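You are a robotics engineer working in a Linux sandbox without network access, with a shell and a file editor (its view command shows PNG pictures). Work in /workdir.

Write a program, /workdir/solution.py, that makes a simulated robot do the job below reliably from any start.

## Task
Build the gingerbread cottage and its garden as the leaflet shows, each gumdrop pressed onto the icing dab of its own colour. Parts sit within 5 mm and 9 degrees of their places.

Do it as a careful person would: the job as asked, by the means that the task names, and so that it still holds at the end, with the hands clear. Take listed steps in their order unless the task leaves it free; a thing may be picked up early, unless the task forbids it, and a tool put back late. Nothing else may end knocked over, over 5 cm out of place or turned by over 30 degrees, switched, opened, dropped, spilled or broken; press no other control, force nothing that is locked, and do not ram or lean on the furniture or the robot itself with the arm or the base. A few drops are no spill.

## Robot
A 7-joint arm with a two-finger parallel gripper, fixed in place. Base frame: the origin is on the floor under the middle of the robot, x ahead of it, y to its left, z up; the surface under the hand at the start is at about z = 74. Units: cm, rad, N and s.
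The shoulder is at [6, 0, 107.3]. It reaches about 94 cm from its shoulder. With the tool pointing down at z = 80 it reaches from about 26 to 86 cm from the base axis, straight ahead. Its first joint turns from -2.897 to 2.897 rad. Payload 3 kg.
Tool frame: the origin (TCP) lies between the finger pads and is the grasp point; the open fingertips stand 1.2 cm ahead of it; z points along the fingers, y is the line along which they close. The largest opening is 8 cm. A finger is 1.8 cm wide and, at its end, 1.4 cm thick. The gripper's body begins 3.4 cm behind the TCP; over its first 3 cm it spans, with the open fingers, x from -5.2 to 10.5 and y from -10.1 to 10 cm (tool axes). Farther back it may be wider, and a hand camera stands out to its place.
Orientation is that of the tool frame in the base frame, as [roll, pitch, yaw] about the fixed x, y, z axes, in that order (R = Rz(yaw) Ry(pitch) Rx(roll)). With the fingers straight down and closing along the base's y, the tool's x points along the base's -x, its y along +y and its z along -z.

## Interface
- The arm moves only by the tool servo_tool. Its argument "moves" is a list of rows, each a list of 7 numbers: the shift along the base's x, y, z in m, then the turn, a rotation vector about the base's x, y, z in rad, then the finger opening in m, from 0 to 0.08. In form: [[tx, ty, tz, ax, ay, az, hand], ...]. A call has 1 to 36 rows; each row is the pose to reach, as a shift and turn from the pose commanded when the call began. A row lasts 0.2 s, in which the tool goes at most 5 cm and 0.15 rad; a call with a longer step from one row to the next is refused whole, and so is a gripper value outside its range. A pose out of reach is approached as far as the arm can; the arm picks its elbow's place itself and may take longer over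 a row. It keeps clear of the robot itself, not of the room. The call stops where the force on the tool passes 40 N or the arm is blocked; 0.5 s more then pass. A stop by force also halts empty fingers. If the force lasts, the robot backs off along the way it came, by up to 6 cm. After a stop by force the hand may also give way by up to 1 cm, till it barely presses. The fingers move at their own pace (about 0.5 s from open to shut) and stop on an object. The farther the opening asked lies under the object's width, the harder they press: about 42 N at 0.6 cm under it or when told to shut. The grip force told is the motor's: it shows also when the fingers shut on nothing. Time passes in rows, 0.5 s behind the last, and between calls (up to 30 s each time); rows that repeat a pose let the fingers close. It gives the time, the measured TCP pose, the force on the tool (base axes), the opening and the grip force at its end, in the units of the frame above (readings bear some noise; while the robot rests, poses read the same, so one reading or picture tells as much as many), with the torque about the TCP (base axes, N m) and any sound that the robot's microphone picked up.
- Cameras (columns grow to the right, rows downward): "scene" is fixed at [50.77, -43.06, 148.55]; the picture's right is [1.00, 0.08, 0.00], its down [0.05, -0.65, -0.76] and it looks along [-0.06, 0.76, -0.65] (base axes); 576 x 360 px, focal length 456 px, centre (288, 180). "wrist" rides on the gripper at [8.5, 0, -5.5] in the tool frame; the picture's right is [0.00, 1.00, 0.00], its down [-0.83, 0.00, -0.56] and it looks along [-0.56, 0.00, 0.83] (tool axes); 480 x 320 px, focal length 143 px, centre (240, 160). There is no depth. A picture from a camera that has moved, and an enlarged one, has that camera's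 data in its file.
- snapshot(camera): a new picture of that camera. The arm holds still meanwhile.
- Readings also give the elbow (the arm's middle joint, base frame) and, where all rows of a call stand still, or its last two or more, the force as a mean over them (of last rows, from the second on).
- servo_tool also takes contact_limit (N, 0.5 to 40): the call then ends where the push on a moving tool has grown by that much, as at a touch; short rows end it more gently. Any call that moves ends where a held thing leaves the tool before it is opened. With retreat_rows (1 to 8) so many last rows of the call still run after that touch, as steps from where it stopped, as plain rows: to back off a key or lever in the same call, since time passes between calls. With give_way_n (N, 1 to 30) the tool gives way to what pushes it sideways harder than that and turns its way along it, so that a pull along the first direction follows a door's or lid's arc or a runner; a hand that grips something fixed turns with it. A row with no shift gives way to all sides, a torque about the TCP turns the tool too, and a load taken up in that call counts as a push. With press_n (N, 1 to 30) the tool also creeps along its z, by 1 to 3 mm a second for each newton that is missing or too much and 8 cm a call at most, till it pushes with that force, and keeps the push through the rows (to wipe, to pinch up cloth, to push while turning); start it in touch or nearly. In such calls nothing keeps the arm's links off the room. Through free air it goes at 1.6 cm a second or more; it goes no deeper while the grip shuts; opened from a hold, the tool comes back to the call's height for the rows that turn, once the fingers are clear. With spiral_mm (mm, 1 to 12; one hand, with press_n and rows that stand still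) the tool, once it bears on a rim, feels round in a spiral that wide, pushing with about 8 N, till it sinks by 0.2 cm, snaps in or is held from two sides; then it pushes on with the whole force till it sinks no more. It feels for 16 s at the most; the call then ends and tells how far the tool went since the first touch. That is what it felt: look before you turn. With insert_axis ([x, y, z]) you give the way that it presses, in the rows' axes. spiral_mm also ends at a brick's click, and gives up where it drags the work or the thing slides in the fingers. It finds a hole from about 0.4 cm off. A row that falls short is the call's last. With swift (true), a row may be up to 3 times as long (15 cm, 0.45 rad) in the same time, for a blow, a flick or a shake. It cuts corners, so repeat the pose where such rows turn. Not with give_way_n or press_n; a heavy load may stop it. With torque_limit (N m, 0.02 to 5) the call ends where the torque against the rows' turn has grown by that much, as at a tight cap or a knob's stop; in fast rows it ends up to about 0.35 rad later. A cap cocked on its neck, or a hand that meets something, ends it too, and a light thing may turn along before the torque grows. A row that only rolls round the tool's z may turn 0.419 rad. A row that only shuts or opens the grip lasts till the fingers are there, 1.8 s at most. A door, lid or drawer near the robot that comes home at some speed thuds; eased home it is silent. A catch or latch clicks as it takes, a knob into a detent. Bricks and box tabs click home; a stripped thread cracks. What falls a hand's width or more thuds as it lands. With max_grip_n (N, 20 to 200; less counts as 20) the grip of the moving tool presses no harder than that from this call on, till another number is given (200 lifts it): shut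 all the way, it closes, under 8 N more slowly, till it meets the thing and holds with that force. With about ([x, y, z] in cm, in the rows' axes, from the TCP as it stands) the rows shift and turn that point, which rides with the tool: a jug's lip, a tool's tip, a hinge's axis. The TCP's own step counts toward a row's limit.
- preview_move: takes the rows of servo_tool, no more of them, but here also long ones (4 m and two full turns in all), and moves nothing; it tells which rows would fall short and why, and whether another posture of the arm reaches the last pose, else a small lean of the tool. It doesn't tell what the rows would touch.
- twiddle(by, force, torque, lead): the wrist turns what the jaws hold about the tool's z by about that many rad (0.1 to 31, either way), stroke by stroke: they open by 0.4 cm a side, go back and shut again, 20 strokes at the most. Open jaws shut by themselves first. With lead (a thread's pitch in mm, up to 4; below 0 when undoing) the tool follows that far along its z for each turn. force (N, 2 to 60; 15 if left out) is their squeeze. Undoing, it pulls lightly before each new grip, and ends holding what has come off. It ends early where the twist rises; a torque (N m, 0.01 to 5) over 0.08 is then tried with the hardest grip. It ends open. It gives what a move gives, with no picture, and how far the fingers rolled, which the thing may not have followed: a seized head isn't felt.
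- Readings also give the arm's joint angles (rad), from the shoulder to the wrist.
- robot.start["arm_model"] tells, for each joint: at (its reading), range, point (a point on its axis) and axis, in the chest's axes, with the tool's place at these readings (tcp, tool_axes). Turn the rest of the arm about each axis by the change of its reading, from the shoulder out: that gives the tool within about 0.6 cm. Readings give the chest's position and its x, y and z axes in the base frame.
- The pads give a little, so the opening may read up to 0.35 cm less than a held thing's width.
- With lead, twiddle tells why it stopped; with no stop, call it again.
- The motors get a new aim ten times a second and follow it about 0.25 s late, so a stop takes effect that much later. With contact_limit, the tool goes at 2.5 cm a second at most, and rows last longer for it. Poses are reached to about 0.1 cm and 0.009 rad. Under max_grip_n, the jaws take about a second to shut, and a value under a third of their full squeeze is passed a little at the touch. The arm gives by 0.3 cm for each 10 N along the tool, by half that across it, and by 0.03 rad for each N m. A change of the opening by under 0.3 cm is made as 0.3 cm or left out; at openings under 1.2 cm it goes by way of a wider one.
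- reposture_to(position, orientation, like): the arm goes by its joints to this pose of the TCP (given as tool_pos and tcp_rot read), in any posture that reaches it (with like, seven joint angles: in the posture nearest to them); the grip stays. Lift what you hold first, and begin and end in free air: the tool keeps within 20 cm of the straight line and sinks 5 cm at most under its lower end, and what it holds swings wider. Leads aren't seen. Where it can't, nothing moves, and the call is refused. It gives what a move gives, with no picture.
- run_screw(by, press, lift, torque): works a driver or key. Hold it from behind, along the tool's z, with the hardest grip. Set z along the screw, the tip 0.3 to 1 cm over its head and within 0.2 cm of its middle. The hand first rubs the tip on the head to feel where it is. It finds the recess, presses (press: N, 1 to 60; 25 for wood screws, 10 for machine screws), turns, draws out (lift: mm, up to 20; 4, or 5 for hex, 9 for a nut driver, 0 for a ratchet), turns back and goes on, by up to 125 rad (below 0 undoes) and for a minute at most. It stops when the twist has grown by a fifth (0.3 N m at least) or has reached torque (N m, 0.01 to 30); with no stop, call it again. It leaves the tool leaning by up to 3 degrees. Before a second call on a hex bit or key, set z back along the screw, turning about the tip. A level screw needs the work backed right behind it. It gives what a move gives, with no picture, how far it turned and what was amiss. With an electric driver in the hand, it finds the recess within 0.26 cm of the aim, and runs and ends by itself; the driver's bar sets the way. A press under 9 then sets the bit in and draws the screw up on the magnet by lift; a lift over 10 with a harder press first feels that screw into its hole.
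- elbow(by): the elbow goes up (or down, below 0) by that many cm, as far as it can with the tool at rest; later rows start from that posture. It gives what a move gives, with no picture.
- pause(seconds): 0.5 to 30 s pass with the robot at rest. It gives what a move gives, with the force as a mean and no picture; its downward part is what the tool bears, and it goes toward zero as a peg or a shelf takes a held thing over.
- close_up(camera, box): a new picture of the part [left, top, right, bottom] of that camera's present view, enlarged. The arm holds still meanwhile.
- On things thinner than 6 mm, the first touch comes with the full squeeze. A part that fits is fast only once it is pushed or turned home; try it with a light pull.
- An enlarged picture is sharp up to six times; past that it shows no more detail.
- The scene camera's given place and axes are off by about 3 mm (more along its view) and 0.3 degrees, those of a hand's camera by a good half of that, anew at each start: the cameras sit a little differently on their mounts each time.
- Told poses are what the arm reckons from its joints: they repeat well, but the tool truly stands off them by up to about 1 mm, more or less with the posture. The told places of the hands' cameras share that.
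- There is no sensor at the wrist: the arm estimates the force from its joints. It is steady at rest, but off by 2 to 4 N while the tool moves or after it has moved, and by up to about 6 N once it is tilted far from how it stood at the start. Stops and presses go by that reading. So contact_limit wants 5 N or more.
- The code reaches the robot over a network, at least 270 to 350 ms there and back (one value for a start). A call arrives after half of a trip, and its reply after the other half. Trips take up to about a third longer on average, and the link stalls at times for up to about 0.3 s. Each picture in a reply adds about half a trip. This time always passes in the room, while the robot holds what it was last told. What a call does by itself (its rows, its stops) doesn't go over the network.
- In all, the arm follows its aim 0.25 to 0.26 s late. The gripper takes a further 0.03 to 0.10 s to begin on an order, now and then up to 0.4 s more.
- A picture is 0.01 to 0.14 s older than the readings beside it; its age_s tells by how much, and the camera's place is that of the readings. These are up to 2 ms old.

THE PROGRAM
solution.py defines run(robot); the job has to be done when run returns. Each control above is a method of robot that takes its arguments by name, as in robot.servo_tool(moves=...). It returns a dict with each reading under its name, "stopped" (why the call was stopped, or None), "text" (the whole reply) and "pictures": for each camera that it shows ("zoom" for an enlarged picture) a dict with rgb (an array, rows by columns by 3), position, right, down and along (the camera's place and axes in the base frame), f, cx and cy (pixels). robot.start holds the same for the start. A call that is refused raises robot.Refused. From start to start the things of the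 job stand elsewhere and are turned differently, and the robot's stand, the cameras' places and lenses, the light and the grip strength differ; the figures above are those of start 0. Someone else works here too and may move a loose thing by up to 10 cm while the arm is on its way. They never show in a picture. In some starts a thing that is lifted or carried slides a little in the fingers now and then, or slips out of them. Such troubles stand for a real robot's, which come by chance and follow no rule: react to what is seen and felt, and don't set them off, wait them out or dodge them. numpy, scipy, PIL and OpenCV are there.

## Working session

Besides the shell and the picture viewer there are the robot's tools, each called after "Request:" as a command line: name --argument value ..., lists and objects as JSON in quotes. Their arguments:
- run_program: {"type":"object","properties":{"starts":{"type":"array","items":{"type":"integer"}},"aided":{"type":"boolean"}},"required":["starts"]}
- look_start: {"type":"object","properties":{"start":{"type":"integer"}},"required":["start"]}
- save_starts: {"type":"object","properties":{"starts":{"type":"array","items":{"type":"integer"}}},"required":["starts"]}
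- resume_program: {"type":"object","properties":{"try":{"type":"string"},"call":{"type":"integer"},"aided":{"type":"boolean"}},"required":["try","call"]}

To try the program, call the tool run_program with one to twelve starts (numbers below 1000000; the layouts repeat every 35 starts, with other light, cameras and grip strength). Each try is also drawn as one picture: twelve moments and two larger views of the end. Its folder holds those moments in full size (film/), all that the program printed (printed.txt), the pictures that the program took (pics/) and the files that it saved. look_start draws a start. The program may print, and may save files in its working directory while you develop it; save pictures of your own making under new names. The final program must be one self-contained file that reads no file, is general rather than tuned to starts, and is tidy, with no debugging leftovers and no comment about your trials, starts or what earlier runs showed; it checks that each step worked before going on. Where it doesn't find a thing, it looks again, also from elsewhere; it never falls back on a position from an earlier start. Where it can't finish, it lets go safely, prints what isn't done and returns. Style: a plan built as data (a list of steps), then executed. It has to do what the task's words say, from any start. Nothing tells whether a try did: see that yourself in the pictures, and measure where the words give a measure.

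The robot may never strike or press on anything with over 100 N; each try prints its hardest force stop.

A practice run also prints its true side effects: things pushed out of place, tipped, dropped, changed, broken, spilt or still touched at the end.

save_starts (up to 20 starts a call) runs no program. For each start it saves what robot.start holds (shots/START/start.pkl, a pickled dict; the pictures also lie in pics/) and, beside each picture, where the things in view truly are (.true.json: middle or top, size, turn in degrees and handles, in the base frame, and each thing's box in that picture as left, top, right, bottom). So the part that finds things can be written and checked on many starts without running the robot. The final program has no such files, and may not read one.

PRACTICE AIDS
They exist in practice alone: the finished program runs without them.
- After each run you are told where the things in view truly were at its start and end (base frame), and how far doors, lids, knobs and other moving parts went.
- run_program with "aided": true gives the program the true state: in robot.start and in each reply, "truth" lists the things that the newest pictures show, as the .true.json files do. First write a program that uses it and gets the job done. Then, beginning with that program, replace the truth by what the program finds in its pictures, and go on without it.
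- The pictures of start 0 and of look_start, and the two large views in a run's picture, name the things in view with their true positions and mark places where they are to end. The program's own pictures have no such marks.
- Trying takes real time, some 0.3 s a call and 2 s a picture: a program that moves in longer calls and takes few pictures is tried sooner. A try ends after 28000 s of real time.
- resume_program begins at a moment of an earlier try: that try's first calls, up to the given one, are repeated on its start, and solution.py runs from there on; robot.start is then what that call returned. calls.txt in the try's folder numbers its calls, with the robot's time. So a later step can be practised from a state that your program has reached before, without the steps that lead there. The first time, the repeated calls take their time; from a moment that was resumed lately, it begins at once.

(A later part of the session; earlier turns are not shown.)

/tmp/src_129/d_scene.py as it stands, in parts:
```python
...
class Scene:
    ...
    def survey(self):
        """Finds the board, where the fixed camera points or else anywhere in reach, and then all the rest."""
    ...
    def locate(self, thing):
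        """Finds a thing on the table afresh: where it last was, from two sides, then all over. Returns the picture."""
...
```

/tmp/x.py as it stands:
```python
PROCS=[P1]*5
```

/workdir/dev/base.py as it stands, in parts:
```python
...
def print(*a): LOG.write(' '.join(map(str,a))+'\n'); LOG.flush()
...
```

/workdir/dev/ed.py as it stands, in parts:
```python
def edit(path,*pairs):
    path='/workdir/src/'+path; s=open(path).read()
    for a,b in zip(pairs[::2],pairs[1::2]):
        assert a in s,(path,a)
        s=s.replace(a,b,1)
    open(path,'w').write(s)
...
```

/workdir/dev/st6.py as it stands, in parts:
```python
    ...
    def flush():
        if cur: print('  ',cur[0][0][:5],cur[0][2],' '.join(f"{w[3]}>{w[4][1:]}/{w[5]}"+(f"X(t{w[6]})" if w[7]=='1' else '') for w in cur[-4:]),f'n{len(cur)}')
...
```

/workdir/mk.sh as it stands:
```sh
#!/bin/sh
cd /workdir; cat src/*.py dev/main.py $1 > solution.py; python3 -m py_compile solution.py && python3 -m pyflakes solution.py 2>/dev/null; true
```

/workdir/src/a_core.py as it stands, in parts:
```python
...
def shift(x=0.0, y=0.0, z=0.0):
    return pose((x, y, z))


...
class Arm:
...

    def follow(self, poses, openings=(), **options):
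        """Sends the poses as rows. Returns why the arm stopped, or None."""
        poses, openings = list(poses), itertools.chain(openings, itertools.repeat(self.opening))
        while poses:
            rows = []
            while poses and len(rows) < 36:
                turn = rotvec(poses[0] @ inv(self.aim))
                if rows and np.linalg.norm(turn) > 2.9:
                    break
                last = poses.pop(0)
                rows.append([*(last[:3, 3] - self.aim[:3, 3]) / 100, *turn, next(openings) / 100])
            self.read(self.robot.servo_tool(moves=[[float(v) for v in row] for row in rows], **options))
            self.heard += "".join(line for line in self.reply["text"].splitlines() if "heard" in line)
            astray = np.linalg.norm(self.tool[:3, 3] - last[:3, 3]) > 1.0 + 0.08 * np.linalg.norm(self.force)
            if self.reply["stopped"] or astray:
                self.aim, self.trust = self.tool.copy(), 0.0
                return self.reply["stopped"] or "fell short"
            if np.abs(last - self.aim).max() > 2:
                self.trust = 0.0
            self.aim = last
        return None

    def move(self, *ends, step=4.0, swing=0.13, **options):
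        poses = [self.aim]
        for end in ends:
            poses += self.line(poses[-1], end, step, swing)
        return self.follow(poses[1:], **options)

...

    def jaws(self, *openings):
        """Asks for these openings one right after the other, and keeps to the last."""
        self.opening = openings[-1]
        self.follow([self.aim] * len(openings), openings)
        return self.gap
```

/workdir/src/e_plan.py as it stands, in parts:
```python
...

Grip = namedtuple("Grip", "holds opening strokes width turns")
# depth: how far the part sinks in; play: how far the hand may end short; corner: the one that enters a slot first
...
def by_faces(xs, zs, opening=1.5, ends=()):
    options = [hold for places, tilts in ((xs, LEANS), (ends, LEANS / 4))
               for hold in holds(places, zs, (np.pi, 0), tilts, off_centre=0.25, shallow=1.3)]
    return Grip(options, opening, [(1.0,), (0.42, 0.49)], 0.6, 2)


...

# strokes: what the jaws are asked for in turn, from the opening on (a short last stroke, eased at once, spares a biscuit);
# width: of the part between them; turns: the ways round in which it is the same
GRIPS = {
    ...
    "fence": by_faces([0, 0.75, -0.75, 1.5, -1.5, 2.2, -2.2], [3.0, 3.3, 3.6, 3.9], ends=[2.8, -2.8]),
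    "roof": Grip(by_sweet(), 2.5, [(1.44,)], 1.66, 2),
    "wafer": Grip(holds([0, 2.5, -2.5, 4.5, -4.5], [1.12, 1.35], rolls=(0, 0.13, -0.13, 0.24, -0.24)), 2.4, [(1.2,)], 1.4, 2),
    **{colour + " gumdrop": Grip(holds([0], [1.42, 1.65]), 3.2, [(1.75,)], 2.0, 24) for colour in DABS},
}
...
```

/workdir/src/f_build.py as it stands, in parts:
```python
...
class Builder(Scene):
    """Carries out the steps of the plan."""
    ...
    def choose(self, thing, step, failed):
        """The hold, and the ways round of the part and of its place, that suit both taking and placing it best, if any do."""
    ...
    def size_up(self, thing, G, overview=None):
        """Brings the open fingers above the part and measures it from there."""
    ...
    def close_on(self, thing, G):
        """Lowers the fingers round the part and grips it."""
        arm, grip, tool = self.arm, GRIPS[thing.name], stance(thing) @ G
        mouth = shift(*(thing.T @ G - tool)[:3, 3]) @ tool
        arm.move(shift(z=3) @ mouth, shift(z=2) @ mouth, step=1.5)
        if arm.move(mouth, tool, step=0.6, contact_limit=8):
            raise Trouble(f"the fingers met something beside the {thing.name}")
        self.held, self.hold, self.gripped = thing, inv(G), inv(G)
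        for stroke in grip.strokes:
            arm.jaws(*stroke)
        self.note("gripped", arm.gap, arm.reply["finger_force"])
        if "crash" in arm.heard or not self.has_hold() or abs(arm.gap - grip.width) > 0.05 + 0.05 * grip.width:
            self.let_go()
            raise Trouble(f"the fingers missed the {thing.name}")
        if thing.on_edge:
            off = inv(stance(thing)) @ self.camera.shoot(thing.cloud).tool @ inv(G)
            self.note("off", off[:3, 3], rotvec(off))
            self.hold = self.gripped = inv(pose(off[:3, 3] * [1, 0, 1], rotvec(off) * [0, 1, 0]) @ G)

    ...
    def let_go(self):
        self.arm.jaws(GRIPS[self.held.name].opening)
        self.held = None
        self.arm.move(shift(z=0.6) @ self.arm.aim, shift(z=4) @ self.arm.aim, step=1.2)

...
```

Request:
resume_program --try "137_start165" --call 84 --aided true

```text
start 165: the program ran to its end; ended at 219 s after 36 calls; force stops 0; side effects: gb gable1 broken; bit~0/0 is still touched; picture: runs/153_start165/film.png
truly, at the start (base frame, cm): iced cake board middle [46.6, 54.2, 75.1], turned -39.0 degrees; gingerbread side wall middle [28.7, 70.6, 78.2], turned 47.0 degrees; doorway gable middle [23.2, 75.9, 79.7], turned 47.0 degrees; gingerbread roof panel middle [15.0, 58.2, 75.0], turned 57.0 degrees; gingerbread fence middle [63.2, 41.2, 76.9], turned 58.0 degrees; gingerbread side wall middle [31.5, 68.0, 78.2], turned 47.0 degrees; window gable middle [26.0, 73.3, 79.7], turned 47.0 degrees; gingerbread roof panel middle [7.0, 73.7, 75.0], turned -53.0 degrees; gingerbread fence middle [66.3, 39.3, 76.9], turned 58.0 degrees; forked tree half middle [75.5, 33.6, 78.8], turned 58.0 degrees; pointed tree half middle [72.4,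 35.5, 79.1], turned 58.0 degrees; red gingerbread door middle [69.4, 37.4, 77.3], turned 58.0 degrees; wafer roll middle [63.5, 9.3, 74.7], turned -89.0 degrees; red gumdrop middle [37.4, 34.5, 75.0], turned -15.0 degrees; yellow gumdrop middle [29.6, 37.8, 75.0], turned -78.0 degrees; green gumdrop middle [55.6, 35.0, 75.5], turned 47.0 degrees
truly, at the end (base frame, cm): iced cake board middle [46.6, 54.2, 75.1], turned -39.0 degrees; gingerbread side wall middle [48.5, 57.0, 78.4], turned 51.0 degrees; doorway gable middle [23.0, 76.1, 79.7], turned 47.0 degrees; gingerbread fence middle [63.2, 41.2, 76.9], turned 58.0 degrees; gingerbread side wall middle [42.0, 62.3, 78.4], turned 51.0 degrees; window gable middle [3.5, -2011.7, -5995.1], turned 47.0 degrees; gingerbread roof panel middle [7.0, 73.7, 75.0], turned -53.0 degrees; gingerbread fence middle [66.3, 39.3, 76.9], turned 58.0 degrees; forked tree half middle [75.5, 33.6, 78.8], turned 58.0 degrees; pointed tree half middle [72.4, 35.5, 79.1], turned 58.0 degrees; red gingerbread door middle [69.4, 37.4, 77.3], turned 58.0 degrees; wafer roll middle [63.5, 9.3, 74.7], turned -89.0 degrees; red gumdrop middle [37.4, 34.5, 75.0], turned -15.0 degrees; yellow gumdrop middle [29.6, 37.8, 75.0], turned -78.0 degrees; green gumdrop middle [55.6, 35.0, 75.5], turned 47.0 degrees; purple gumdrop middle [45.0, 20.8, 75.0], turned 17.0 degrees
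y.12:1.5>1.0>.42,.49*2 0.99>0.6/4.9/1.4 0.99>0.6/4.9/1.4 
y.2:1.5>1.0>.42,.49*2 0.99>0.6/5.7/1.2 0.99>0.6/5.7/1.4 
y.06:1.5>1.0>.42,.49*2 0.99>0.6/5.3/1.5 0.99>0.41/0.0/1.4  X
```

```bash
cd /workdir; cat > solution.py <<'E'
import numpy as np
def run(robot):
    t=[0]; out=open('stat.txt','w')
    def go(*v,**kw):
        r=robot.servo_tool(moves=[[0,0,0,0,0,0,o/100] for o in v],**kw); dt=r['clock']-t[0]; t[0]=r['clock']
        return f"{r['finger_gap']:.2f}"+('*' if dt>1.45 else ' ')
    for home in (0.,8.):
      for x in (.7,.8,.9,1.0,1.1,1.2,1.25,1.3,1.35,1.4,1.45,1.5,1.55,1.6,1.7,2.0,2.1,3.0):
        s=f'{home} {x}: '
        for a in (.5,.54,.5,.46):
            go(home); s+=go(x)+'>'+go(a)+'  '
        out.write(s+'\n'); out.flush()
E
```

```text
(no output)
```

Request:
run_program --starts '[165]' --aided true

```text
start 165: the program ran to its end; ended at 554 s after 432 calls; force stops 0; side effects: none; picture: runs/154_start165/film.png
truly, at the start (base frame, cm): iced cake board middle [46.6, 54.2, 75.1], turned -39.0 degrees; gingerbread side wall middle [28.7, 70.6, 78.2], turned 47.0 degrees; doorway gable middle [23.2, 75.9, 79.7], turned 47.0 degrees; gingerbread roof panel middle [15.0, 58.2, 75.0], turned 57.0 degrees; gingerbread fence middle [63.2, 41.2, 76.9], turned 58.0 degrees; gingerbread side wall middle [31.5, 68.0, 78.2], turned 47.0 degrees; window gable middle [26.0, 73.3, 79.7], turned 47.0 degrees; gingerbread roof panel middle [7.0, 73.7, 75.0], turned -53.0 degrees; gingerbread fence middle [66.3, 39.3, 76.9], turned 58.0 degrees; forked tree half middle [75.5, 33.6, 78.8], turned 58.0 degrees; pointed tree half middle [72.4, 35.5, 79.1], turned 58.0 degrees; red gingerbread door middle [69.4, 37.4, 77.3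], turned 58.0 degrees; wafer roll middle [63.5, 9.3, 74.7], turned -89.0 degrees; red gumdrop middle [37.4, 34.5, 75.0], turned -15.0 degrees; yellow gumdrop middle [29.6, 37.8, 75.0], turned -78.0 degrees; green gumdrop middle [55.6, 35.0, 75.5], turned 47.0 degrees
truly, at the end (base frame, cm): iced cake board middle [46.6, 54.2, 75.1], turned -39.0 degrees; gingerbread side wall middle [28.7, 70.6, 78.2], turned 47.0 degrees; doorway gable middle [23.2, 75.9, 79.7], turned 47.0 degrees; gingerbread roof panel middle [15.0, 58.2, 75.0], turned 57.0 degrees; gingerbread fence middle [63.2, 41.2, 76.9], turned 58.0 degrees; gingerbread side wall middle [31.5, 68.0, 78.2], turned 47.0 degrees; window gable middle [26.0, 73.3, 79.7], turned 47.0 degrees; gingerbread roof panel middle [7.0, 73.7, 75.0], turned -53.0 degrees; gingerbread fence middle [66.3, 39.3, 76.9], turned 58.0 degrees; forked tree half middle [75.5, 33.6, 78.8], turned 58.0 degrees; pointed tree half middle [72.4, 35.5, 79.1], turned 58.0 degrees; red gingerbread door middle [69.4, 37.4, 77.3], turned 58.0 degrees; wafer roll middle [63.5, 9.3, 74.7], turned -89.0 degrees; red gumdrop middle [37.4, 34.5, 75.0], turned -15.0 degrees; yellow gumdrop middle [29.6, 37.8, 75.0], turned -78.0 degrees; green gumdrop middle [55.6, 35.0, 75.5], turned 47.0 degrees
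```

```bash
cd /workdir; cat runs/154_start165/stat.txt
```

```text
0.0 0.7: 0.60 >0.60   0.60 >0.60   0.60 >0.60   0.60 >0.60   
0.0 0.8: 0.80 >0.41*  0.80 >0.53*  0.80 >0.57*  0.80*>0.41*  
0.0 0.9: 0.99 >0.41*  0.99 >0.60   0.99 >0.42*  0.99 >0.41   
0.0 1.0: 0.99 >0.41   0.99 >0.62   0.99 >0.42   0.99 >0.41   
0.0 1.1: 1.11 >0.41   1.11 >0.60   1.11 >0.41   1.11 >0.41   
0.0 1.2: 1.20 >0.41   1.20 >0.60   1.20 >0.41   1.20 >0.41   
0.0 1.25: 1.20 >0.41   1.20 >0.60   1.20 >0.41   1.20 >0.41   
0.0 1.3: 1.30 >0.41   1.30 >0.60   1.30 >0.41   1.30 >0.41   
0.0 1.35: 1.40 >0.41   1.40 >0.60   1.40 >0.41   1.40 >0.41   
0.0 1.4: 1.40 >0.41   1.40 >0.60   1.40 >0.41   1.40 >0.41   
0.0 1.45: 1.40 >0.41   1.40 >0.60   1.40 >0.41   1.40 >0.41   
0.0 1.5: 1.50 >0.41   1.50 >0.60   1.50 >0.41   1.50 >0.41   
0.0 1.55: 1.60 >0.41   1.60 >0.60   1.60 >0.41   1.60 >0.41   
0.0 1.6: 1.60 >0.41   1.60 >0.60   1.60 >0.41   1.60 >0.41   
0.0 1.7: 1.69 >0.41   1.69 >0.60   1.69 >0.41   1.69 >0.41   
0.0 2.0: 2.00 >0.41   2.00 >0.60   2.00 >0.41   2.00 >0.41   
0.0 2.1: 2.10 >0.41   2.10 >0.60   2.10 >0.41   2.10 >0.41   
0.0 3.0: 3.00 >0.41   3.00 >0.60   3.00 >0.41   3.00 >0.41   
8.0 0.7: 0.71 >0.43*  0.77 >0.48*  0.64 >0.64   0.73 >0.39*  
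8.0 0.8: 0.71 >0.43   0.74*>0.49*  0.70*>1.30*  0.76 >0.50   
8.0 0.9: 0.92 >0.42   0.85 >0.64*  0.85 >0.50*  0.85*>0.52   
8.0 1.0: 0.97 >0.55   1.02*>0.62   1.02 >0.43   1.02 >0.45   
8.0 1.1: 1.12*>0.43   1.12*>0.64   1.08*>0.55   1.12*>0.43   
8.0 1.2: 1.22 >0.45   1.20 >0.62   1.23 >0.46   1.16 >0.50   
8.0 1.25: 1.27*>0.55   1.23 >0.46   1.27 >0.55   1.20 >0.42   
8.0 1.3: 1.33 >0.46   1.27 >0.56   1.27 >0.55   1.29 >0.39   
8.0 1.35: 1.36*>0.50   1.32 >0.62   1.32 >0.43   1.33*>0.46   
8.0 1.4: 1.39*>0.57   1.41 >0.45   1.40 >0.41   1.39 >0.39   
8.0 1.45: 1.48*>0.59   1.40 >0.62   1.41 >0.43   1.41 >0.42   
8.0 1.5: 1.53 >0.46   1.53 >0.45   1.48 >0.57   1.48 >0.55   
8.0 1.55: 1.58 >0.55   1.50 >0.62   1.57 >0.55   1.60 >0.39   
8.0 1.6: 1.60 >0.57   1.58 >0.56   1.58 >0.55   1.62 >0.45   
8.0 1.7: 1.72*>0.43   1.67 >0.55   1.71 >0.42   1.69 >0.39   
8.0 2.0: 1.97*>0.56   1.99 >0.59   1.97 >0.55   1.97 >0.36   
8.0 2.1: 2.09 >0.56   2.06*>0.52   2.10*>0.41   2.13*>0.46   
8.0 3.0: 3.00 >0.59   3.02*>0.45   3.01 >0.42   2.95 >0.50   
```

```bash
cd /workdir; cat > solution.py <<'E'
import numpy as np
def run(robot):
    t=[0]; out=open('stat.txt','w'); sg=[1]
    def go(*v,dz=0,**kw):
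        sg[0]*=-1
        r=robot.servo_tool(moves=[[0,0,sg[0]*dz*(k+1)/100,0,0,0,o/100] for k,o in enumerate(v)],**kw); dt=r['clock']-t[0]; t[0]=r['clock']
        return f"{r['finger_gap']:.2f}"+('*' if dt>1.25+.2*len(v) else '')
    def line(name,f,n=10):
        go(0.); go(1.5); out.write(name.ljust(12)+' '.join(f() for _ in range(n))+'\n'); out.flush()
    for w in (8.,6.,4.5,3.5): line(f'{w}>1.54',lambda:go(w)+'>'+go(1.54),7)
    for w in (8.,4.,2.5,0.,.6): line(f'{w},1.54',lambda:go(w,1.54))
    for w in (4.,2.5,0.,.6): line(f'{w},1.54z',lambda:go(w,1.54,dz=.2))
    go(8.)
    for k in range(4):
        go(8.); out.write('walk '+' '.join(go(x) for x in (1.54,1.94,1.54,1.14,1.54,1.14))+' '+go(.48,.54)+' | '+' '.join(go(1.54)+' '+go(1.14)+' '+go(.48,.54)+' |' for _ in range(3))+'\n')
E
```

```text
(no output)
```

Request:
run_program --starts '[163,182]' --aided true

```text
start 163: the program ran to its end; ended at 349 s after 241 calls; force stops 0; side effects: none; picture: runs/155_start163/film.png
truly, at the start (base frame, cm): iced cake board middle [48.7, 44.6, 75.1], turned -48.0 degrees; gingerbread side wall middle [35.7, 67.6, 78.2], turned 23.0 degrees; doorway gable middle [32.8, 74.6, 79.7], turned 23.0 degrees; gingerbread roof panel middle [22.4, 55.3, 75.0], turned 21.0 degrees; gingerbread fence middle [74.7, 39.5, 76.9], turned 26.0 degrees; gingerbread side wall middle [37.2, 64.1, 78.2], turned 23.0 degrees; window gable middle [34.2, 71.1, 79.7], turned 23.0 degrees; gingerbread roof panel middle [16.1, 82.7, 75.0], turned -71.0 degrees; gingerbread fence middle [76.3, 36.2, 76.9], turned 26.0 degrees; forked tree half middle [81.1, 26.5, 78.8], turned 26.0 degrees; pointed tree half middle [79.5, 29.8, 79.1], turned 26.0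 degrees; red gingerbread door middle [77.9, 33.0, 77.3], turned 26.0 degrees; wafer roll middle [41.4, 25.8, 74.7], turned -130.0 degrees; red gumdrop middle [55.2, 24.1, 75.0], turned 162.0 degrees; yellow gumdrop middle [28.2, 40.3, 75.0], turned -168.0 degrees; green gumdrop middle [57.8, 15.7, 75.0], turned 34.0 degrees
truly, at the end (base frame, cm): iced cake board middle [48.7, 44.6, 75.1], turned -48.0 degrees; gingerbread side wall middle [35.7, 67.6, 78.2], turned 23.0 degrees; doorway gable middle [32.8, 74.6, 79.7], turned 23.0 degrees; gingerbread roof panel middle [22.4, 55.3, 75.0], turned 21.0 degrees; gingerbread fence middle [74.7, 39.5, 76.9], turned 26.0 degrees; gingerbread side wall middle [37.2, 64.1, 78.2], turned 23.0 degrees; window gable middle [34.2, 71.1, 79.7], turned 23.0 degrees; gingerbread roof panel middle [16.1, 82.7, 75.0], turned -71.0 degrees; gingerbread fence middle [76.3, 36.2, 76.9], turned 26.0 degrees; forked tree half middle [81.1, 26.5, 78.8], turned 26.0 degrees; pointed tree half middle [79.5, 29.8, 79.1], turned 26.0 degrees; red gingerbread door middle [77.9, 33.0, 77.3], turned 26.0 degrees; wafer roll middle [41.4, 25.8, 74.7], turned -130.0 degrees; red gumdrop middle [55.2, 24.1, 75.0], turned 162.0 degrees; yellow gumdrop middle [28.2, 40.3, 75.0], turned -168.0 degrees; green gumdrop middle [57.8, 15.7, 75.0], turned 34.0 degrees

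start 182: the program ran to its end; ended at 333 s after 241 calls; force stops 0; side effects: none; picture: runs/155_start182/film.png
truly, at the start (base frame, cm): iced cake board middle [42.8, 43.3, 75.1], turned -51.0 degrees; gingerbread side wall middle [24.8, 60.1, 78.2], turned 39.0 degrees; doorway gable middle [20.1, 66.0, 79.7], turned 39.0 degrees; gingerbread roof panel middle [-1.6, 68.9, 75.0], turned -123.0 degrees; gingerbread fence middle [67.7, 30.5, 76.9], turned 41.0 degrees; gingerbread side wall middle [27.2, 57.1, 78.2], turned 39.0 degrees; window gable middle [22.4, 63.0, 79.7], turned 39.0 degrees; gingerbread roof panel middle [13.4, 79.7, 75.0], turned -24.0 degrees; gingerbread fence middle [70.1, 27.8, 76.9], turned 41.0 degrees; forked tree half middle [77.2, 19.6, 78.8], turned 41.0 degrees; pointed tree half middle [74.8, 22.4, 79.1], turned 41.0 degrees; red gingerbread door middle [72.5, 25.1, 77.3], turned 41.0 degrees; wafer roll middle [77.1, 8.7, 74.7], turned 158.0 degrees; red gumdrop middle [69.1, 3.1, 75.0], turned -178.0 degrees; yellow gumdrop middle [37.1, 25.6, 75.0], turned -160.0 degrees; green gumdrop middle [56.9, 13.6, 75.5], turned -89.0 degrees
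truly, at the end (base frame, cm): iced cake board middle [42.8, 43.3, 75.1], turned -51.0 degrees; gingerbread side wall middle [24.8, 60.1, 78.2], turned 39.0 degrees; doorway gable middle [20.1, 66.0, 79.7], turned 39.0 degrees; gingerbread roof panel middle [-1.6, 68.9, 75.0], turned -123.0 degrees; gingerbread fence middle [67.7, 30.5, 76.9], turned 41.0 degrees; gingerbread side wall middle [27.2, 57.1, 78.2], turned 39.0 degrees; window gable middle [22.4, 63.0, 79.7], turned 39.0 degrees; gingerbread roof panel middle [13.4, 79.7, 75.0], turned -24.0 degrees; gingerbread fence middle [70.1, 27.8, 76.9], turned 41.0 degrees; forked tree half middle [77.2, 19.6, 78.8], turned 41.0 degrees; pointed tree half middle [74.8, 22.4, 79.1], turned 41.0 degrees; red gingerbread door middle [72.5, 25.1, 77.3], turned 41.0 degrees; wafer roll middle [77.1, 8.7, 74.7], turned 158.0 degrees; red gumdrop middle [69.1, 3.1, 75.0], turned -178.0 degrees; yellow gumdrop middle [37.1, 25.6, 75.0], turned -160.0 degrees; green gumdrop middle [56.9, 13.6, 75.5], turned -89.0 degrees
```

```bash
cd /workdir; cat runs/155_*/stat.txt
```

```text
8.0>1.54    7.99>1.59 7.99>1.59* 7.99*>1.52 7.99*>1.52 7.99*>1.55* 7.99*>1.52 7.99>1.55
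6.0>1.54    6.03>1.59 5.99>1.59 5.99>1.52 5.99>1.59 5.99>1.55* 5.99>1.59* 5.99>1.59
4.5>1.54    4.51>1.52 4.51>1.52 4.51*>1.52 4.51>1.52 4.51>1.52 4.51>1.52 4.51>1.52
3.5>1.54    3.51>1.52 3.51>1.52 3.51>1.52 3.51>1.52 3.51>1.52 3.51>1.52 3.51>1.52
8.0,1.54    1.52* 1.52* 1.59* 1.55* 1.55* 1.48* 1.59* 1.55* 1.59* 1.55*
4.0,1.54    1.52* 1.52* 1.52 1.52 1.52 1.52* 1.52 1.52* 1.52 1.52
2.5,1.54    1.52 1.52* 1.52 1.52 1.52 1.52 1.52 1.52 1.52 1.52*
0.0,1.54    1.52 1.52* 1.52* 1.52* 1.52 1.52* 1.52* 1.52 1.52 1.52
0.6,1.54    1.52 1.52 1.52 1.52 1.52 1.52* 1.52 1.52 1.52 1.52
4.0,1.54z   1.52* 1.52* 1.52* 1.48* 1.52* 1.55* 1.55* 1.59 1.59* 1.59*
2.5,1.54z   1.52* 1.52* 1.55 1.55 1.55* 1.55* 1.52 1.52* 1.52* 1.52
0.0,1.54z   1.52* 1.52* 1.52* 1.52 1.52* 1.55 1.55 1.52* 1.55* 1.52
0.6,1.54z   1.52* 1.55* 1.52* 1.52* 1.59 1.55 1.52* 1.55* 1.55 1.59
walk 1.59 2.00 1.59 1.07 1.59 1.07 0.59 | 1.52 1.11* 0.59* | 1.52* 1.11 0.59* | 1.52 1.11 0.59* |
walk 1.55 1.96* 1.55 1.15 1.55 1.15 0.48 | 1.59 1.07 0.55* | 1.55 1.18 0.55 | 1.55 1.15 0.52 |
walk 1.52* 1.89 1.52* 1.11* 1.52 1.11* 0.59* | 1.52 1.11* 0.41 | 1.52 1.11* 0.41 | 1.52 1.11* 0.44 |
walk 1.55 1.96* 1.55 1.15 1.55 1.15 0.52 | 1.52 1.11* 0.59* | 1.52 1.11 0.59* | 1.48 1.07* 0.59 |
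8.0>1.54    7.97>1.54 7.99>1.57 7.99>1.54 7.99>1.54 7.99>1.54 7.99>1.57 7.99>1.54
6.0>1.54    6.05>1.54 6.05>1.54 5.99>1.59 5.99>1.51 6.05>1.51 6.02>1.57 5.99>1.59
4.5>1.54    4.51>1.51 4.51>1.51 4.51>1.51 4.51>1.51 4.51>1.51 4.51>1.51 4.51>1.51
3.5>1.54    3.51>1.51 3.51>1.51 3.51>1.51 3.51>1.51 3.51>1.51 3.51>1.51 3.51>1.51
8.0,1.54    1.57* 1.54* 1.57* 1.51* 1.54* 1.51* 1.59* 1.54* 1.54* 1.51*
4.0,1.54    1.51 1.51 1.51 1.51 1.51 1.51 1.51 1.51 1.51 1.51
2.5,1.54    1.51 1.51 1.51 1.51* 1.51 1.51 1.51 1.51 1.51 1.51
0.0,1.54    1.51 1.51 1.51 1.51 1.51 1.51 1.51 1.51 1.51 1.51
0.6,1.54    1.51 1.51 1.54 1.51 1.59 1.59 1.57 1.54 1.57 1.51
4.0,1.54z   1.59* 1.57* 1.57 1.51* 1.51 1.54 1.51* 1.51* 1.54 1.51*
2.5,1.54z   1.51 1.59* 1.57* 1.57 1.54 1.51 1.51 1.51* 1.51* 1.49*
0.0,1.54z   1.57* 1.51* 1.51* 1.51* 1.51* 1.51 1.51 1.51* 1.51* 1.51*
0.6,1.54z   1.57 1.54 1.57 1.59* 1.59 1.57* 1.57* 1.59* 1.54* 1.51*
walk 1.54 1.92 1.54* 1.13* 1.54 1.13 0.46 | 1.57 1.16 0.51 | 1.51 1.11* 0.43 | 1.54 1.13* 0.46 |
walk 1.54 1.92 1.54 1.13 1.54 1.13* 0.46 | 1.57* 1.16 0.51 | 1.51 1.11* 0.43 | 1.54 1.13 0.46 |
walk 1.51 1.92 1.51* 1.11* 1.51 1.11* 0.43 | 1.54 1.13 0.46 | 1.54 1.16 0.51 | 1.51 1.11 0.65* |
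walk 1.54 1.94 1.54 1.16 1.54 1.16 0.51 | 1.51 1.11 0.59 | 1.59 1.08 0.57 | 1.59 1.19 0.57 |
```

```bash
cd /workdir; cat > dev/x_off.py <<'E'
"""x_off.py 'offs*n ...': tuned closures at offsets x,y,d(eeper),w(yaw),r(oll) in tool axes, T landing, P pre-step; until a break"""
import sys
open('/workdir/solution.py','w').write('''
import numpy as np
from scipy.spatial.transform import Rotation as R
def run(robot):
    t=[robot.start['clock']]; M=R.from_euler('xyz',robot.start['tcp_rot']).as_matrix(); cur=[np.zeros(3),np.zeros(3)]
    def call(rows):
        r=robot.servo_tool(moves=[[*((np.array(p,float)-cur[0])/100).tolist(),*(w-cur[1]).tolist(),o/100] for p,w,o in rows])
        cur[:]=np.array(rows[-1][0],float),rows[-1][1]; r['dt']=r['clock']-t[0]; t[0]=r['clock']; return r
    jaws=lambda o: call([(*cur,o)])['finger_gap']
    U=np.array([0,0,1.])
    for item in %r.split():
        offs,n=item.split('*'); out=item+' '
        o=dict(x=0,y=0,d=0,w=0,r=0,T=.4,P=1.0); o.update({s[0]:float(s[1:]) for s in offs.split(',') if s})
        p=M@[o['x'],o['y'],o['d']]; w=M@[o['r'],0,o['w']]; T=o['T']; f=(T-.4)/2; op=1.5+f
        for k in range(int(n)):
            a,b=cur; call([(a,b,1.5),(a,b,1.5),(a+1.7*U,b,1.5),(p+4*U,w,1.5)])
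            if f==0: jaws(0); jaws(op); tries=0
            else:
                for tries in range(1,40):
                    jaws(7.); e=[jaws(op)-op]
                    if abs(e[0])>.03: continue
                    e+=[jaws(x+f)-x-f for x in (1.1,2.0)]
                    if abs(np.mean(e))<.01: break
                jaws(op)
            call([(p+z*U,w,op) for z in (2.5,1.5,1,.5,0,0)])
            g=jaws(o['P']+f); r=call([(p,w,T+.01),(p,w,(T+.6)/2+.01*(f>0)-.01*(f==0))])
            out+=f"{tries}:{g}>{r['finger_gap']}/{r['finger_force']}/{r['dt']:.1f} "
            if 'crash' in r['text']: print(out,'X'); return
        print(out)
'''%sys.argv[1])
E
python3 dev/x_off.py "T.52*5 T.48*8 T.44*8 T.4*6"
```

```text
(no output)
```

Request:
resume_program --try "137_start165" --call 84 --aided true

```text
start 165: the program ran to its end; ended at 420 s after 186 calls; force stops 0; side effects: gb gable1 broken; bit~0/0 is still touched; picture: runs/156_start165/film.png
truly, at the start (base frame, cm): iced cake board middle [46.6, 54.2, 75.1], turned -39.0 degrees; gingerbread side wall middle [28.7, 70.6, 78.2], turned 47.0 degrees; doorway gable middle [23.2, 75.9, 79.7], turned 47.0 degrees; gingerbread roof panel middle [15.0, 58.2, 75.0], turned 57.0 degrees; gingerbread fence middle [63.2, 41.2, 76.9], turned 58.0 degrees; gingerbread side wall middle [31.5, 68.0, 78.2], turned 47.0 degrees; window gable middle [26.0, 73.3, 79.7], turned 47.0 degrees; gingerbread roof panel middle [7.0, 73.7, 75.0], turned -53.0 degrees; gingerbread fence middle [66.3, 39.3, 76.9], turned 58.0 degrees; forked tree half middle [75.5, 33.6, 78.8], turned 58.0 degrees; pointed tree half middle [72.4, 35.5, 79.1], turned 58.0 degrees; red gingerbread door middle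 [69.4, 37.4, 77.3], turned 58.0 degrees; wafer roll middle [63.5, 9.3, 74.7], turned -89.0 degrees; red gumdrop middle [37.4, 34.5, 75.0], turned -15.0 degrees; yellow gumdrop middle [29.6, 37.8, 75.0], turned -78.0 degrees; green gumdrop middle [55.6, 35.0, 75.5], turned 47.0 degrees
truly, at the end (base frame, cm): iced cake board middle [46.6, 54.2, 75.1], turned -39.0 degrees; gingerbread side wall middle [48.5, 57.0, 78.4], turned 51.0 degrees; doorway gable middle [23.2, 75.9, 79.7], turned 47.0 degrees; gingerbread fence middle [63.2, 41.2, 76.9], turned 58.0 degrees; gingerbread side wall middle [42.0, 62.3, 78.4], turned 51.0 degrees; window gable middle [3.5, -2011.7, -5995.1], turned 47.0 degrees; gingerbread roof panel middle [7.0, 73.7, 75.0], turned -53.0 degrees; gingerbread fence middle [66.3, 39.3, 76.9], turned 58.0 degrees; forked tree half middle [75.5, 33.6, 78.8], turned 58.0 degrees; pointed tree half middle [72.4, 35.5, 79.1], turned 58.0 degrees; red gingerbread door middle [69.4, 37.4, 77.3], turned 58.0 degrees; wafer roll middle [63.5, 9.3, 74.7], turned -89.0 degrees; red gumdrop middle [37.4, 34.5, 75.0], turned -15.0 degrees; yellow gumdrop middle [29.6, 37.8, 75.0], turned -78.0 degrees; green gumdrop middle [55.6, 35.0, 75.5], turned 47.0 degrees; purple gumdrop middle [45.0, 20.8, 75.0], turned 17.0 degrees
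T.52*5 13:1.06>0.6/2.0/1.5 13:1.06>0.6/1.8/1.3 9:1.06>0.6/2.8/1.4 2:1.06>0.6/2.4/1.2 8:1.06>0.6/1.9/1.3 
T.48*8 6:1.05>0.41/0.0/1.2  X
```

Request:
resume_program --try "137_start163" --call 109 --aided true

```text
start 163: the program ran to its end; ended at 533 s after 227 calls; force stops 0; side effects: gb gable0 broken; bit~0/6 is still touched; picture: runs/157_start163/film.png
truly, at the start (base frame, cm): iced cake board middle [48.7, 44.6, 75.1], turned -48.0 degrees; gingerbread side wall middle [35.7, 67.6, 78.2], turned 23.0 degrees; doorway gable middle [32.8, 74.6, 79.7], turned 23.0 degrees; gingerbread roof panel middle [22.4, 55.3, 75.0], turned 21.0 degrees; gingerbread fence middle [74.7, 39.5, 76.9], turned 26.0 degrees; gingerbread side wall middle [37.2, 64.1, 78.2], turned 23.0 degrees; window gable middle [34.2, 71.1, 79.7], turned 23.0 degrees; gingerbread roof panel middle [16.1, 82.7, 75.0], turned -71.0 degrees; gingerbread fence middle [76.3, 36.2, 76.9], turned 26.0 degrees; forked tree half middle [81.1, 26.5, 78.8], turned 26.0 degrees; pointed tree half middle [79.5, 29.8, 79.1], turned 26.0 degrees; red gingerbread door middle [77.9, 33.0, 77.3], turned 26.0 degrees; wafer roll middle [41.4, 25.8, 74.7], turned -130.0 degrees; red gumdrop middle [55.2, 24.1, 75.0], turned 162.0 degrees; yellow gumdrop middle [28.2, 40.3, 75.0], turned -168.0 degrees; green gumdrop middle [57.8, 15.7, 75.0], turned 34.0 degrees
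truly, at the end (base frame, cm): iced cake board middle [48.7, 44.6, 75.1], turned -48.0 degrees; gingerbread side wall middle [51.1, 47.1, 78.4], turned 42.0 degrees; doorway gable middle [290.3, -1732.4, -5995.1], turned 22.0 degrees; gingerbread fence middle [74.7, 39.5, 76.9], turned 26.0 degrees; gingerbread side wall middle [45.4, 53.3, 78.4], turned 42.0 degrees; window gable middle [51.8, 53.4, 80.9], turned 132.0 degrees; gingerbread roof panel middle [16.1, 82.7, 75.0], turned -71.0 degrees; gingerbread fence middle [76.3, 36.2, 76.9], turned 26.0 degrees; forked tree half middle [81.1, 26.5, 78.8], turned 26.0 degrees; pointed tree half middle [79.5, 29.8, 79.1], turned 26.0 degrees; red gingerbread door middle [77.9, 33.0, 77.3], turned 26.0 degrees; wafer roll middle [41.4, 25.8, 74.7], turned -130.0 degrees; red gumdrop middle [55.2, 24.1, 75.0], turned 162.0 degrees; green gumdrop middle [57.8, 15.7, 75.0], turned 34.0 degrees; purple gumdrop middle [69.2, 28.5, 75.5], turned -56.0 degrees; wide slotted block middle [35.0, 69.2, 75.0], turned -68.0 degrees
T.52*5 2:1.07>0.59/2.0/1.4 2:1.07>0.59/2.9/1.2 6:1.07>0.59/1.7/1.4 2:1.07>0.59/1.7/1.5 2:1.07>0.59/2.0/1.3 
T.48*8 1:1.04>0.59/3.0/1.4 4:1.04>0.59/3.0/1.2 8:1.04>0.59/2.3/1.5 2:1.04>0.59/3.1/1.5 4:1.04>0.59/3.6/1.4 3:1.04>0.59/2.4/1.4 1:1.04>0.59/2.4/1.2 3:1.04>0.59/3.1/1.6 
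T.44*8 2:1.04>0.59/3.8/1.5 1:1.0>0.59/24.2/2.0  X
```

```bash
cd /workdir; python3 dev/x_jit.py 'H1.5>1.1>.49*8 H1.5>1.2>.49*8 H1.5>.49*8 H1.3>.49*8' .02
```

```text
(no output)
```

Request:
resume_program --try "137_start165" --call 84 --aided true

```text
start 165: the program ran to its end; ended at 332 s after 111 calls; force stops 0; side effects: gb gable1 broken; picture: runs/158_start165/film.png
truly, at the start (base frame, cm): iced cake board middle [46.6, 54.2, 75.1], turned -39.0 degrees; gingerbread side wall middle [28.7, 70.6, 78.2], turned 47.0 degrees; doorway gable middle [23.2, 75.9, 79.7], turned 47.0 degrees; gingerbread roof panel middle [15.0, 58.2, 75.0], turned 57.0 degrees; gingerbread fence middle [63.2, 41.2, 76.9], turned 58.0 degrees; gingerbread side wall middle [31.5, 68.0, 78.2], turned 47.0 degrees; window gable middle [26.0, 73.3, 79.7], turned 47.0 degrees; gingerbread roof panel middle [7.0, 73.7, 75.0], turned -53.0 degrees; gingerbread fence middle [66.3, 39.3, 76.9], turned 58.0 degrees; forked tree half middle [75.5, 33.6, 78.8], turned 58.0 degrees; pointed tree half middle [72.4, 35.5, 79.1], turned 58.0 degrees; red gingerbread door middle [69.4, 37.4, 77.3], turned 58.0 degrees; wafer roll middle [63.5, 9.3, 74.7], turned -89.0 degrees; red gumdrop middle [37.4, 34.5, 75.0], turned -15.0 degrees; yellow gumdrop middle [29.6, 37.8, 75.0], turned -78.0 degrees; green gumdrop middle [55.6, 35.0, 75.5], turned 47.0 degrees
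truly, at the end (base frame, cm): iced cake board middle [46.6, 54.2, 75.1], turned -39.0 degrees; gingerbread side wall middle [48.5, 57.0, 78.4], turned 51.0 degrees; doorway gable middle [23.3, 76.0, 79.7], turned 46.0 degrees; gingerbread fence middle [63.2, 41.2, 76.9], turned 58.0 degrees; gingerbread side wall middle [42.0, 62.3, 78.4], turned 51.0 degrees; window gable middle [3.1, -2011.3, -5995.1], turned 47.0 degrees; gingerbread roof panel middle [7.0, 73.7, 75.0], turned -53.0 degrees; gingerbread fence middle [66.3, 39.3, 76.9], turned 58.0 degrees; forked tree half middle [75.5, 33.6, 78.8], turned 58.0 degrees; pointed tree half middle [72.4, 35.5, 79.1], turned 58.0 degrees; red gingerbread door middle [69.4, 37.4, 77.3], turned 58.0 degrees; wafer roll middle [63.5, 9.3, 74.7], turned -89.0 degrees; red gumdrop middle [37.4, 34.5, 75.0], turned -15.0 degrees; yellow gumdrop middle [29.6, 37.8, 75.0], turned -78.0 degrees; green gumdrop middle [55.6, 35.0, 75.5], turned 47.0 degrees; purple gumdrop middle [45.0, 20.8, 75.0], turned 17.0 degrees
H1.5>1.1>.49 1.11>5.1/1.3 1.11>5.5/1.3 1.11>5.3/1.3 1.11>5.1/1.2 1.11>5.3/1.2 1.11>4.9/1.2 1.11>4.4/1.0 1.11>5.2/1.1 
H1.5>1.2>.49 1.2>5.0/1.0 1.2>5.5/1.3 1.2>4.7/1.0 1.2>5.1/1.0 1.2>5.2/1.1 1.2>5.1/1.2 1.2>5.9/1.2 1.2>0.0/1.5  X 1.2 1.13
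```

Request:
resume_program --try "137_start163" --call 109 --aided true

```text
start 163: the program ran to its end; ended at 530 s after 208 calls; force stops 0; side effects: gb gable0 is still touched; picture: runs/159_start163/film.png
truly, at the start (base frame, cm): iced cake board middle [48.7, 44.6, 75.1], turned -48.0 degrees; gingerbread side wall middle [35.7, 67.6, 78.2], turned 23.0 degrees; doorway gable middle [32.8, 74.6, 79.7], turned 23.0 degrees; gingerbread roof panel middle [22.4, 55.3, 75.0], turned 21.0 degrees; gingerbread fence middle [74.7, 39.5, 76.9], turned 26.0 degrees; gingerbread side wall middle [37.2, 64.1, 78.2], turned 23.0 degrees; window gable middle [34.2, 71.1, 79.7], turned 23.0 degrees; gingerbread roof panel middle [16.1, 82.7, 75.0], turned -71.0 degrees; gingerbread fence middle [76.3, 36.2, 76.9], turned 26.0 degrees; forked tree half middle [81.1, 26.5, 78.8], turned 26.0 degrees; pointed tree half middle [79.5, 29.8, 79.1], turned 26.0 degrees; red gingerbread door middle [77.9, 33.0, 77.3], turned 26.0 degrees; wafer roll middle [41.4, 25.8, 74.7], turned -130.0 degrees; red gumdrop middle [55.2, 24.1, 75.0], turned 162.0 degrees; yellow gumdrop middle [28.2, 40.3, 75.0], turned -168.0 degrees; green gumdrop middle [57.8, 15.7, 75.0], turned 34.0 degrees
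truly, at the end (base frame, cm): iced cake board middle [48.7, 44.6, 75.1], turned -48.0 degrees; gingerbread side wall middle [51.1, 47.1, 78.4], turned 42.0 degrees; doorway gable middle [32.8, 74.5, 79.7], turned 22.0 degrees; gingerbread fence middle [74.7, 39.5, 76.9], turned 26.0 degrees; gingerbread side wall middle [45.4, 53.3, 78.4], turned 42.0 degrees; window gable middle [51.8, 53.4, 80.9], turned 132.0 degrees; gingerbread roof panel middle [16.1, 82.7, 75.0], turned -71.0 degrees; gingerbread fence middle [76.3, 36.2, 76.9], turned 26.0 degrees; forked tree half middle [81.1, 26.5, 78.8], turned 26.0 degrees; pointed tree half middle [79.5, 29.8, 79.1], turned 26.0 degrees; red gingerbread door middle [77.9, 33.0, 77.3], turned 26.0 degrees; wafer roll middle [41.4, 25.8, 74.7], turned -130.0 degrees; red gumdrop middle [55.2, 24.1, 75.0], turned 162.0 degrees; green gumdrop middle [57.8, 15.7, 75.0], turned 34.0 degrees; purple gumdrop middle [69.2, 28.5, 75.5], turned -56.0 degrees; wide slotted block middle [35.0, 69.2, 75.0], turned -68.0 degrees
H1.5>1.1>.49 1.11>4.8/1.2 1.11>4.9/1.2 1.11>5.0/1.2 1.11>4.0/1.2 1.11>4.7/1.1 1.11>5.1/1.2 1.11>5.0/1.2 1.11>4.8/1.2 
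H1.5>1.2>.49 1.18>4.6/1.2 1.18>4.6/1.4 1.18>5.0/1.3 1.18>5.3/1.2 1.18>5.5/1.2 1.18>4.7/1.2 1.18>4.4/1.1 1.18>5.1/1.3 
H1.5>.49 >4.3/1.2 >4.7/1.2 >4.4/1.3 >4.6/1.0 >4.6/1.2 >4.9/1.2 >5.4/1.2 >4.9/1.2 
H1.3>.49 >4.4/1.2 >5.0/1.1 >4.6/1.2 >5.1/1.2 >5.3/1.2 >5.0/1.1 >4.9/1.3 >4.8/1.2
```

```bash
cd /workdir; ls runs/158_start165; tail -9 runs/158_start165/calls.txt | cut -c1-260
```

```text
calls.txt
film
film.png
printed.txt
solution.py
187 319.6 s servo_tool
188 321.2 s servo_tool
189 322.4 s servo_tool
190 324.2 s servo_tool
191 325.4 s servo_tool
192 326.6 s servo_tool
193 328.6 s servo_tool
194 330.2 s servo_tool
195 331.7 s servo_tool
```

```bash
cd /workdir; cat > solution.py <<'E'
def run(robot):
    s=robot.start; print(s['tool_pos'],s['tcp_rot'],s['finger_gap'],s['finger_force'],s['contact_force'],[l for l in s['text'].split('\n') if 'heard' in l])
    r=robot.close_up(camera='wrist',box=[150,80,330,200]); print([(t['name'],t['centre'],t['yaw'],t.get('tilt')) for t in r['truth'] if 'gable' in t['name']])
    r=robot.servo_tool(moves=[[0,0,0,0,0,0,.012]]); print(r['text'][:330])
E
```

```text
(no output)
```

Request:
resume_program --try "158_start165" --call 194 --aided true

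```text
start 165: the program ran to its end; ended at 332 s after 2 calls; force stops 0; side effects: gb gable1 broken; picture: runs/160_start165/film.png
truly, at the start (base frame, cm): iced cake board middle [46.6, 54.2, 75.1], turned -39.0 degrees; gingerbread side wall middle [28.7, 70.6, 78.2], turned 47.0 degrees; doorway gable middle [23.2, 75.9, 79.7], turned 47.0 degrees; gingerbread roof panel middle [15.0, 58.2, 75.0], turned 57.0 degrees; gingerbread fence middle [63.2, 41.2, 76.9], turned 58.0 degrees; gingerbread side wall middle [31.5, 68.0, 78.2], turned 47.0 degrees; window gable middle [26.0, 73.3, 79.7], turned 47.0 degrees; gingerbread roof panel middle [7.0, 73.7, 75.0], turned -53.0 degrees; gingerbread fence middle [66.3, 39.3, 76.9], turned 58.0 degrees; forked tree half middle [75.5, 33.6, 78.8], turned 58.0 degrees; pointed tree half middle [72.4, 35.5, 79.1], turned 58.0 degrees; red gingerbread door middle [69.4, 37.4, 77.3], turned 58.0 degrees; wafer roll middle [63.5, 9.3, 74.7], turned -89.0 degrees; red gumdrop middle [37.4, 34.5, 75.0], turned -15.0 degrees; yellow gumdrop middle [29.6, 37.8, 75.0], turned -78.0 degrees; green gumdrop middle [55.6, 35.0, 75.5], turned 47.0 degrees
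truly, at the end (base frame, cm): iced cake board middle [46.6, 54.2, 75.1], turned -39.0 degrees; gingerbread side wall middle [48.5, 57.0, 78.4], turned 51.0 degrees; doorway gable middle [23.3, 76.0, 79.7], turned 46.0 degrees; gingerbread fence middle [63.2, 41.2, 76.9], turned 58.0 degrees; gingerbread side wall middle [42.0, 62.3, 78.4], turned 51.0 degrees; window gable middle [3.1, -2011.3, -5995.1], turned 47.0 degrees; gingerbread roof panel middle [7.0, 73.7, 75.0], turned -53.0 degrees; gingerbread fence middle [66.3, 39.3, 76.9], turned 58.0 degrees; forked tree half middle [75.5, 33.6, 78.8], turned 58.0 degrees; pointed tree half middle [72.4, 35.5, 79.1], turned 58.0 degrees; red gingerbread door middle [69.4, 37.4, 77.3], turned 58.0 degrees; wafer roll middle [63.5, 9.3, 74.7], turned -89.0 degrees; red gumdrop middle [37.4, 34.5, 75.0], turned -15.0 degrees; yellow gumdrop middle [29.6, 37.8, 75.0], turned -78.0 degrees; green gumdrop middle [55.6, 35.0, 75.5], turned 47.0 degrees; purple gumdrop middle [45.0, 20.8, 75.0], turned 17.0 degrees
[26.06, 73.54, 85.76] [3.128, 0.012, -2.327] 1.44 0.0 [-3.8, -7.9, 32.1] []
[('doorway gable', [23.3, 76.1, 79.7], 47.0, 0), ('window gable', [25.7, 73.8, 79.7], 47.0, 7)]
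clock: 332.2
tool_pos: [26.0, 73.32, 83.84]
tcp_rot: [3.141, -0.002, -2.326]
contact_force: [-1.0, -0.1, -0.1]
mean force: [-1.49, -1.26, 6.94]
ft_torque: [0.06, -0.21, -0.05]
finger_gap: 1.13
finger_force: 0.1
joint angles: [1.426, 0.967, -0.183, 1.192, 0.182, 0.998, 0.408]
elbow: [11.9, 30.11, 118.61]
joints allow a turn about
```

```bash
cd /workdir; cp -r src /tmp/src_137; cat > /tmp/e.py <<'E'
import sys; sys.path.insert(0,'dev'); from ed import *
edit(A,'''    def follow(self, poses, openings=(), **options):''','''    def follow(self, poses, **options):''',
'''        poses, openings = list(poses), itertools.chain(openings, itertools.repeat(self.opening))
''','''        poses = list(poses)
''','next(openings) / 100','self.opening / 100',
'''    def jaws(self, *openings):
        """Asks for these openings one right after the other, and keeps to the last."""
        self.opening = openings[-1]
        self.follow([self.aim] * len(openings), openings)
        return self.gap''','''    def jaws(self, opening):
        self.opening = opening
        self.follow([self.aim])
        return self.gap''')
edit(E,'"holds opening strokes width turns"','"holds opening squeeze width turns"','[(1.0,), (0.42, 0.49)]','0.49','[(1.44,)]','1.44','[(1.2,)]','1.2','[(1.75,)]','1.75',
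'''# strokes: what the jaws are asked for in turn, from the opening on (a short last stroke, eased at once, spares a biscuit);
# width: of the part between them; turns: the ways round in which it is the same''','''# squeeze: the opening that is asked for to grip (a biscuit bears no more than the lightest grip);
# width: of the part between the jaws; turns: the ways round in which it is the same''')
edit(F,'''        for stroke in grip.strokes:
            arm.jaws(*stroke)
''','''        arm.jaws(grip.squeeze)
''')
E
python3 /tmp/e.py; cat > dev/x_all.py <<'E'

def _run(robot):
    b=Builder(robot); arm=b.arm; b.survey(); out=open('stat.txt','w'); seen=[]; used=[]
    for step in PLAN:
        thing=next(t for t in b.things if t.name==step.part and t not in used); used.append(thing)
        if not thing.on_edge: continue
        line=thing.name[:6].ljust(7); arm.heard=''
        try:
            if thing.carrier not in seen: b.locate(thing.carrier); seen.append(thing.carrier)
            choice=b.choose(thing,step,[])
            if choice is None: continue
            G,turn,_=choice; thing.T=thing.T@turn
            for n in range(REPS):
                b.size_up(thing,G); b.close_on(thing,G); line+=f' {arm.gap}/{arm.grip_force}'; b.let_go()
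        except Trouble as e:
            line+=f" {'X' if 'crash' in arm.heard else '?'} {e}"; b.held=None; arm.jaws(1.5); arm.move(shift(z=4)@arm.aim,step=1.2)
        out.write(line+'\n'); out.flush()
E
echo 'REPS=5' > /tmp/x.py; ./mk.sh "dev/x_all.py /tmp/x.py"
```

```text
(no output)
```

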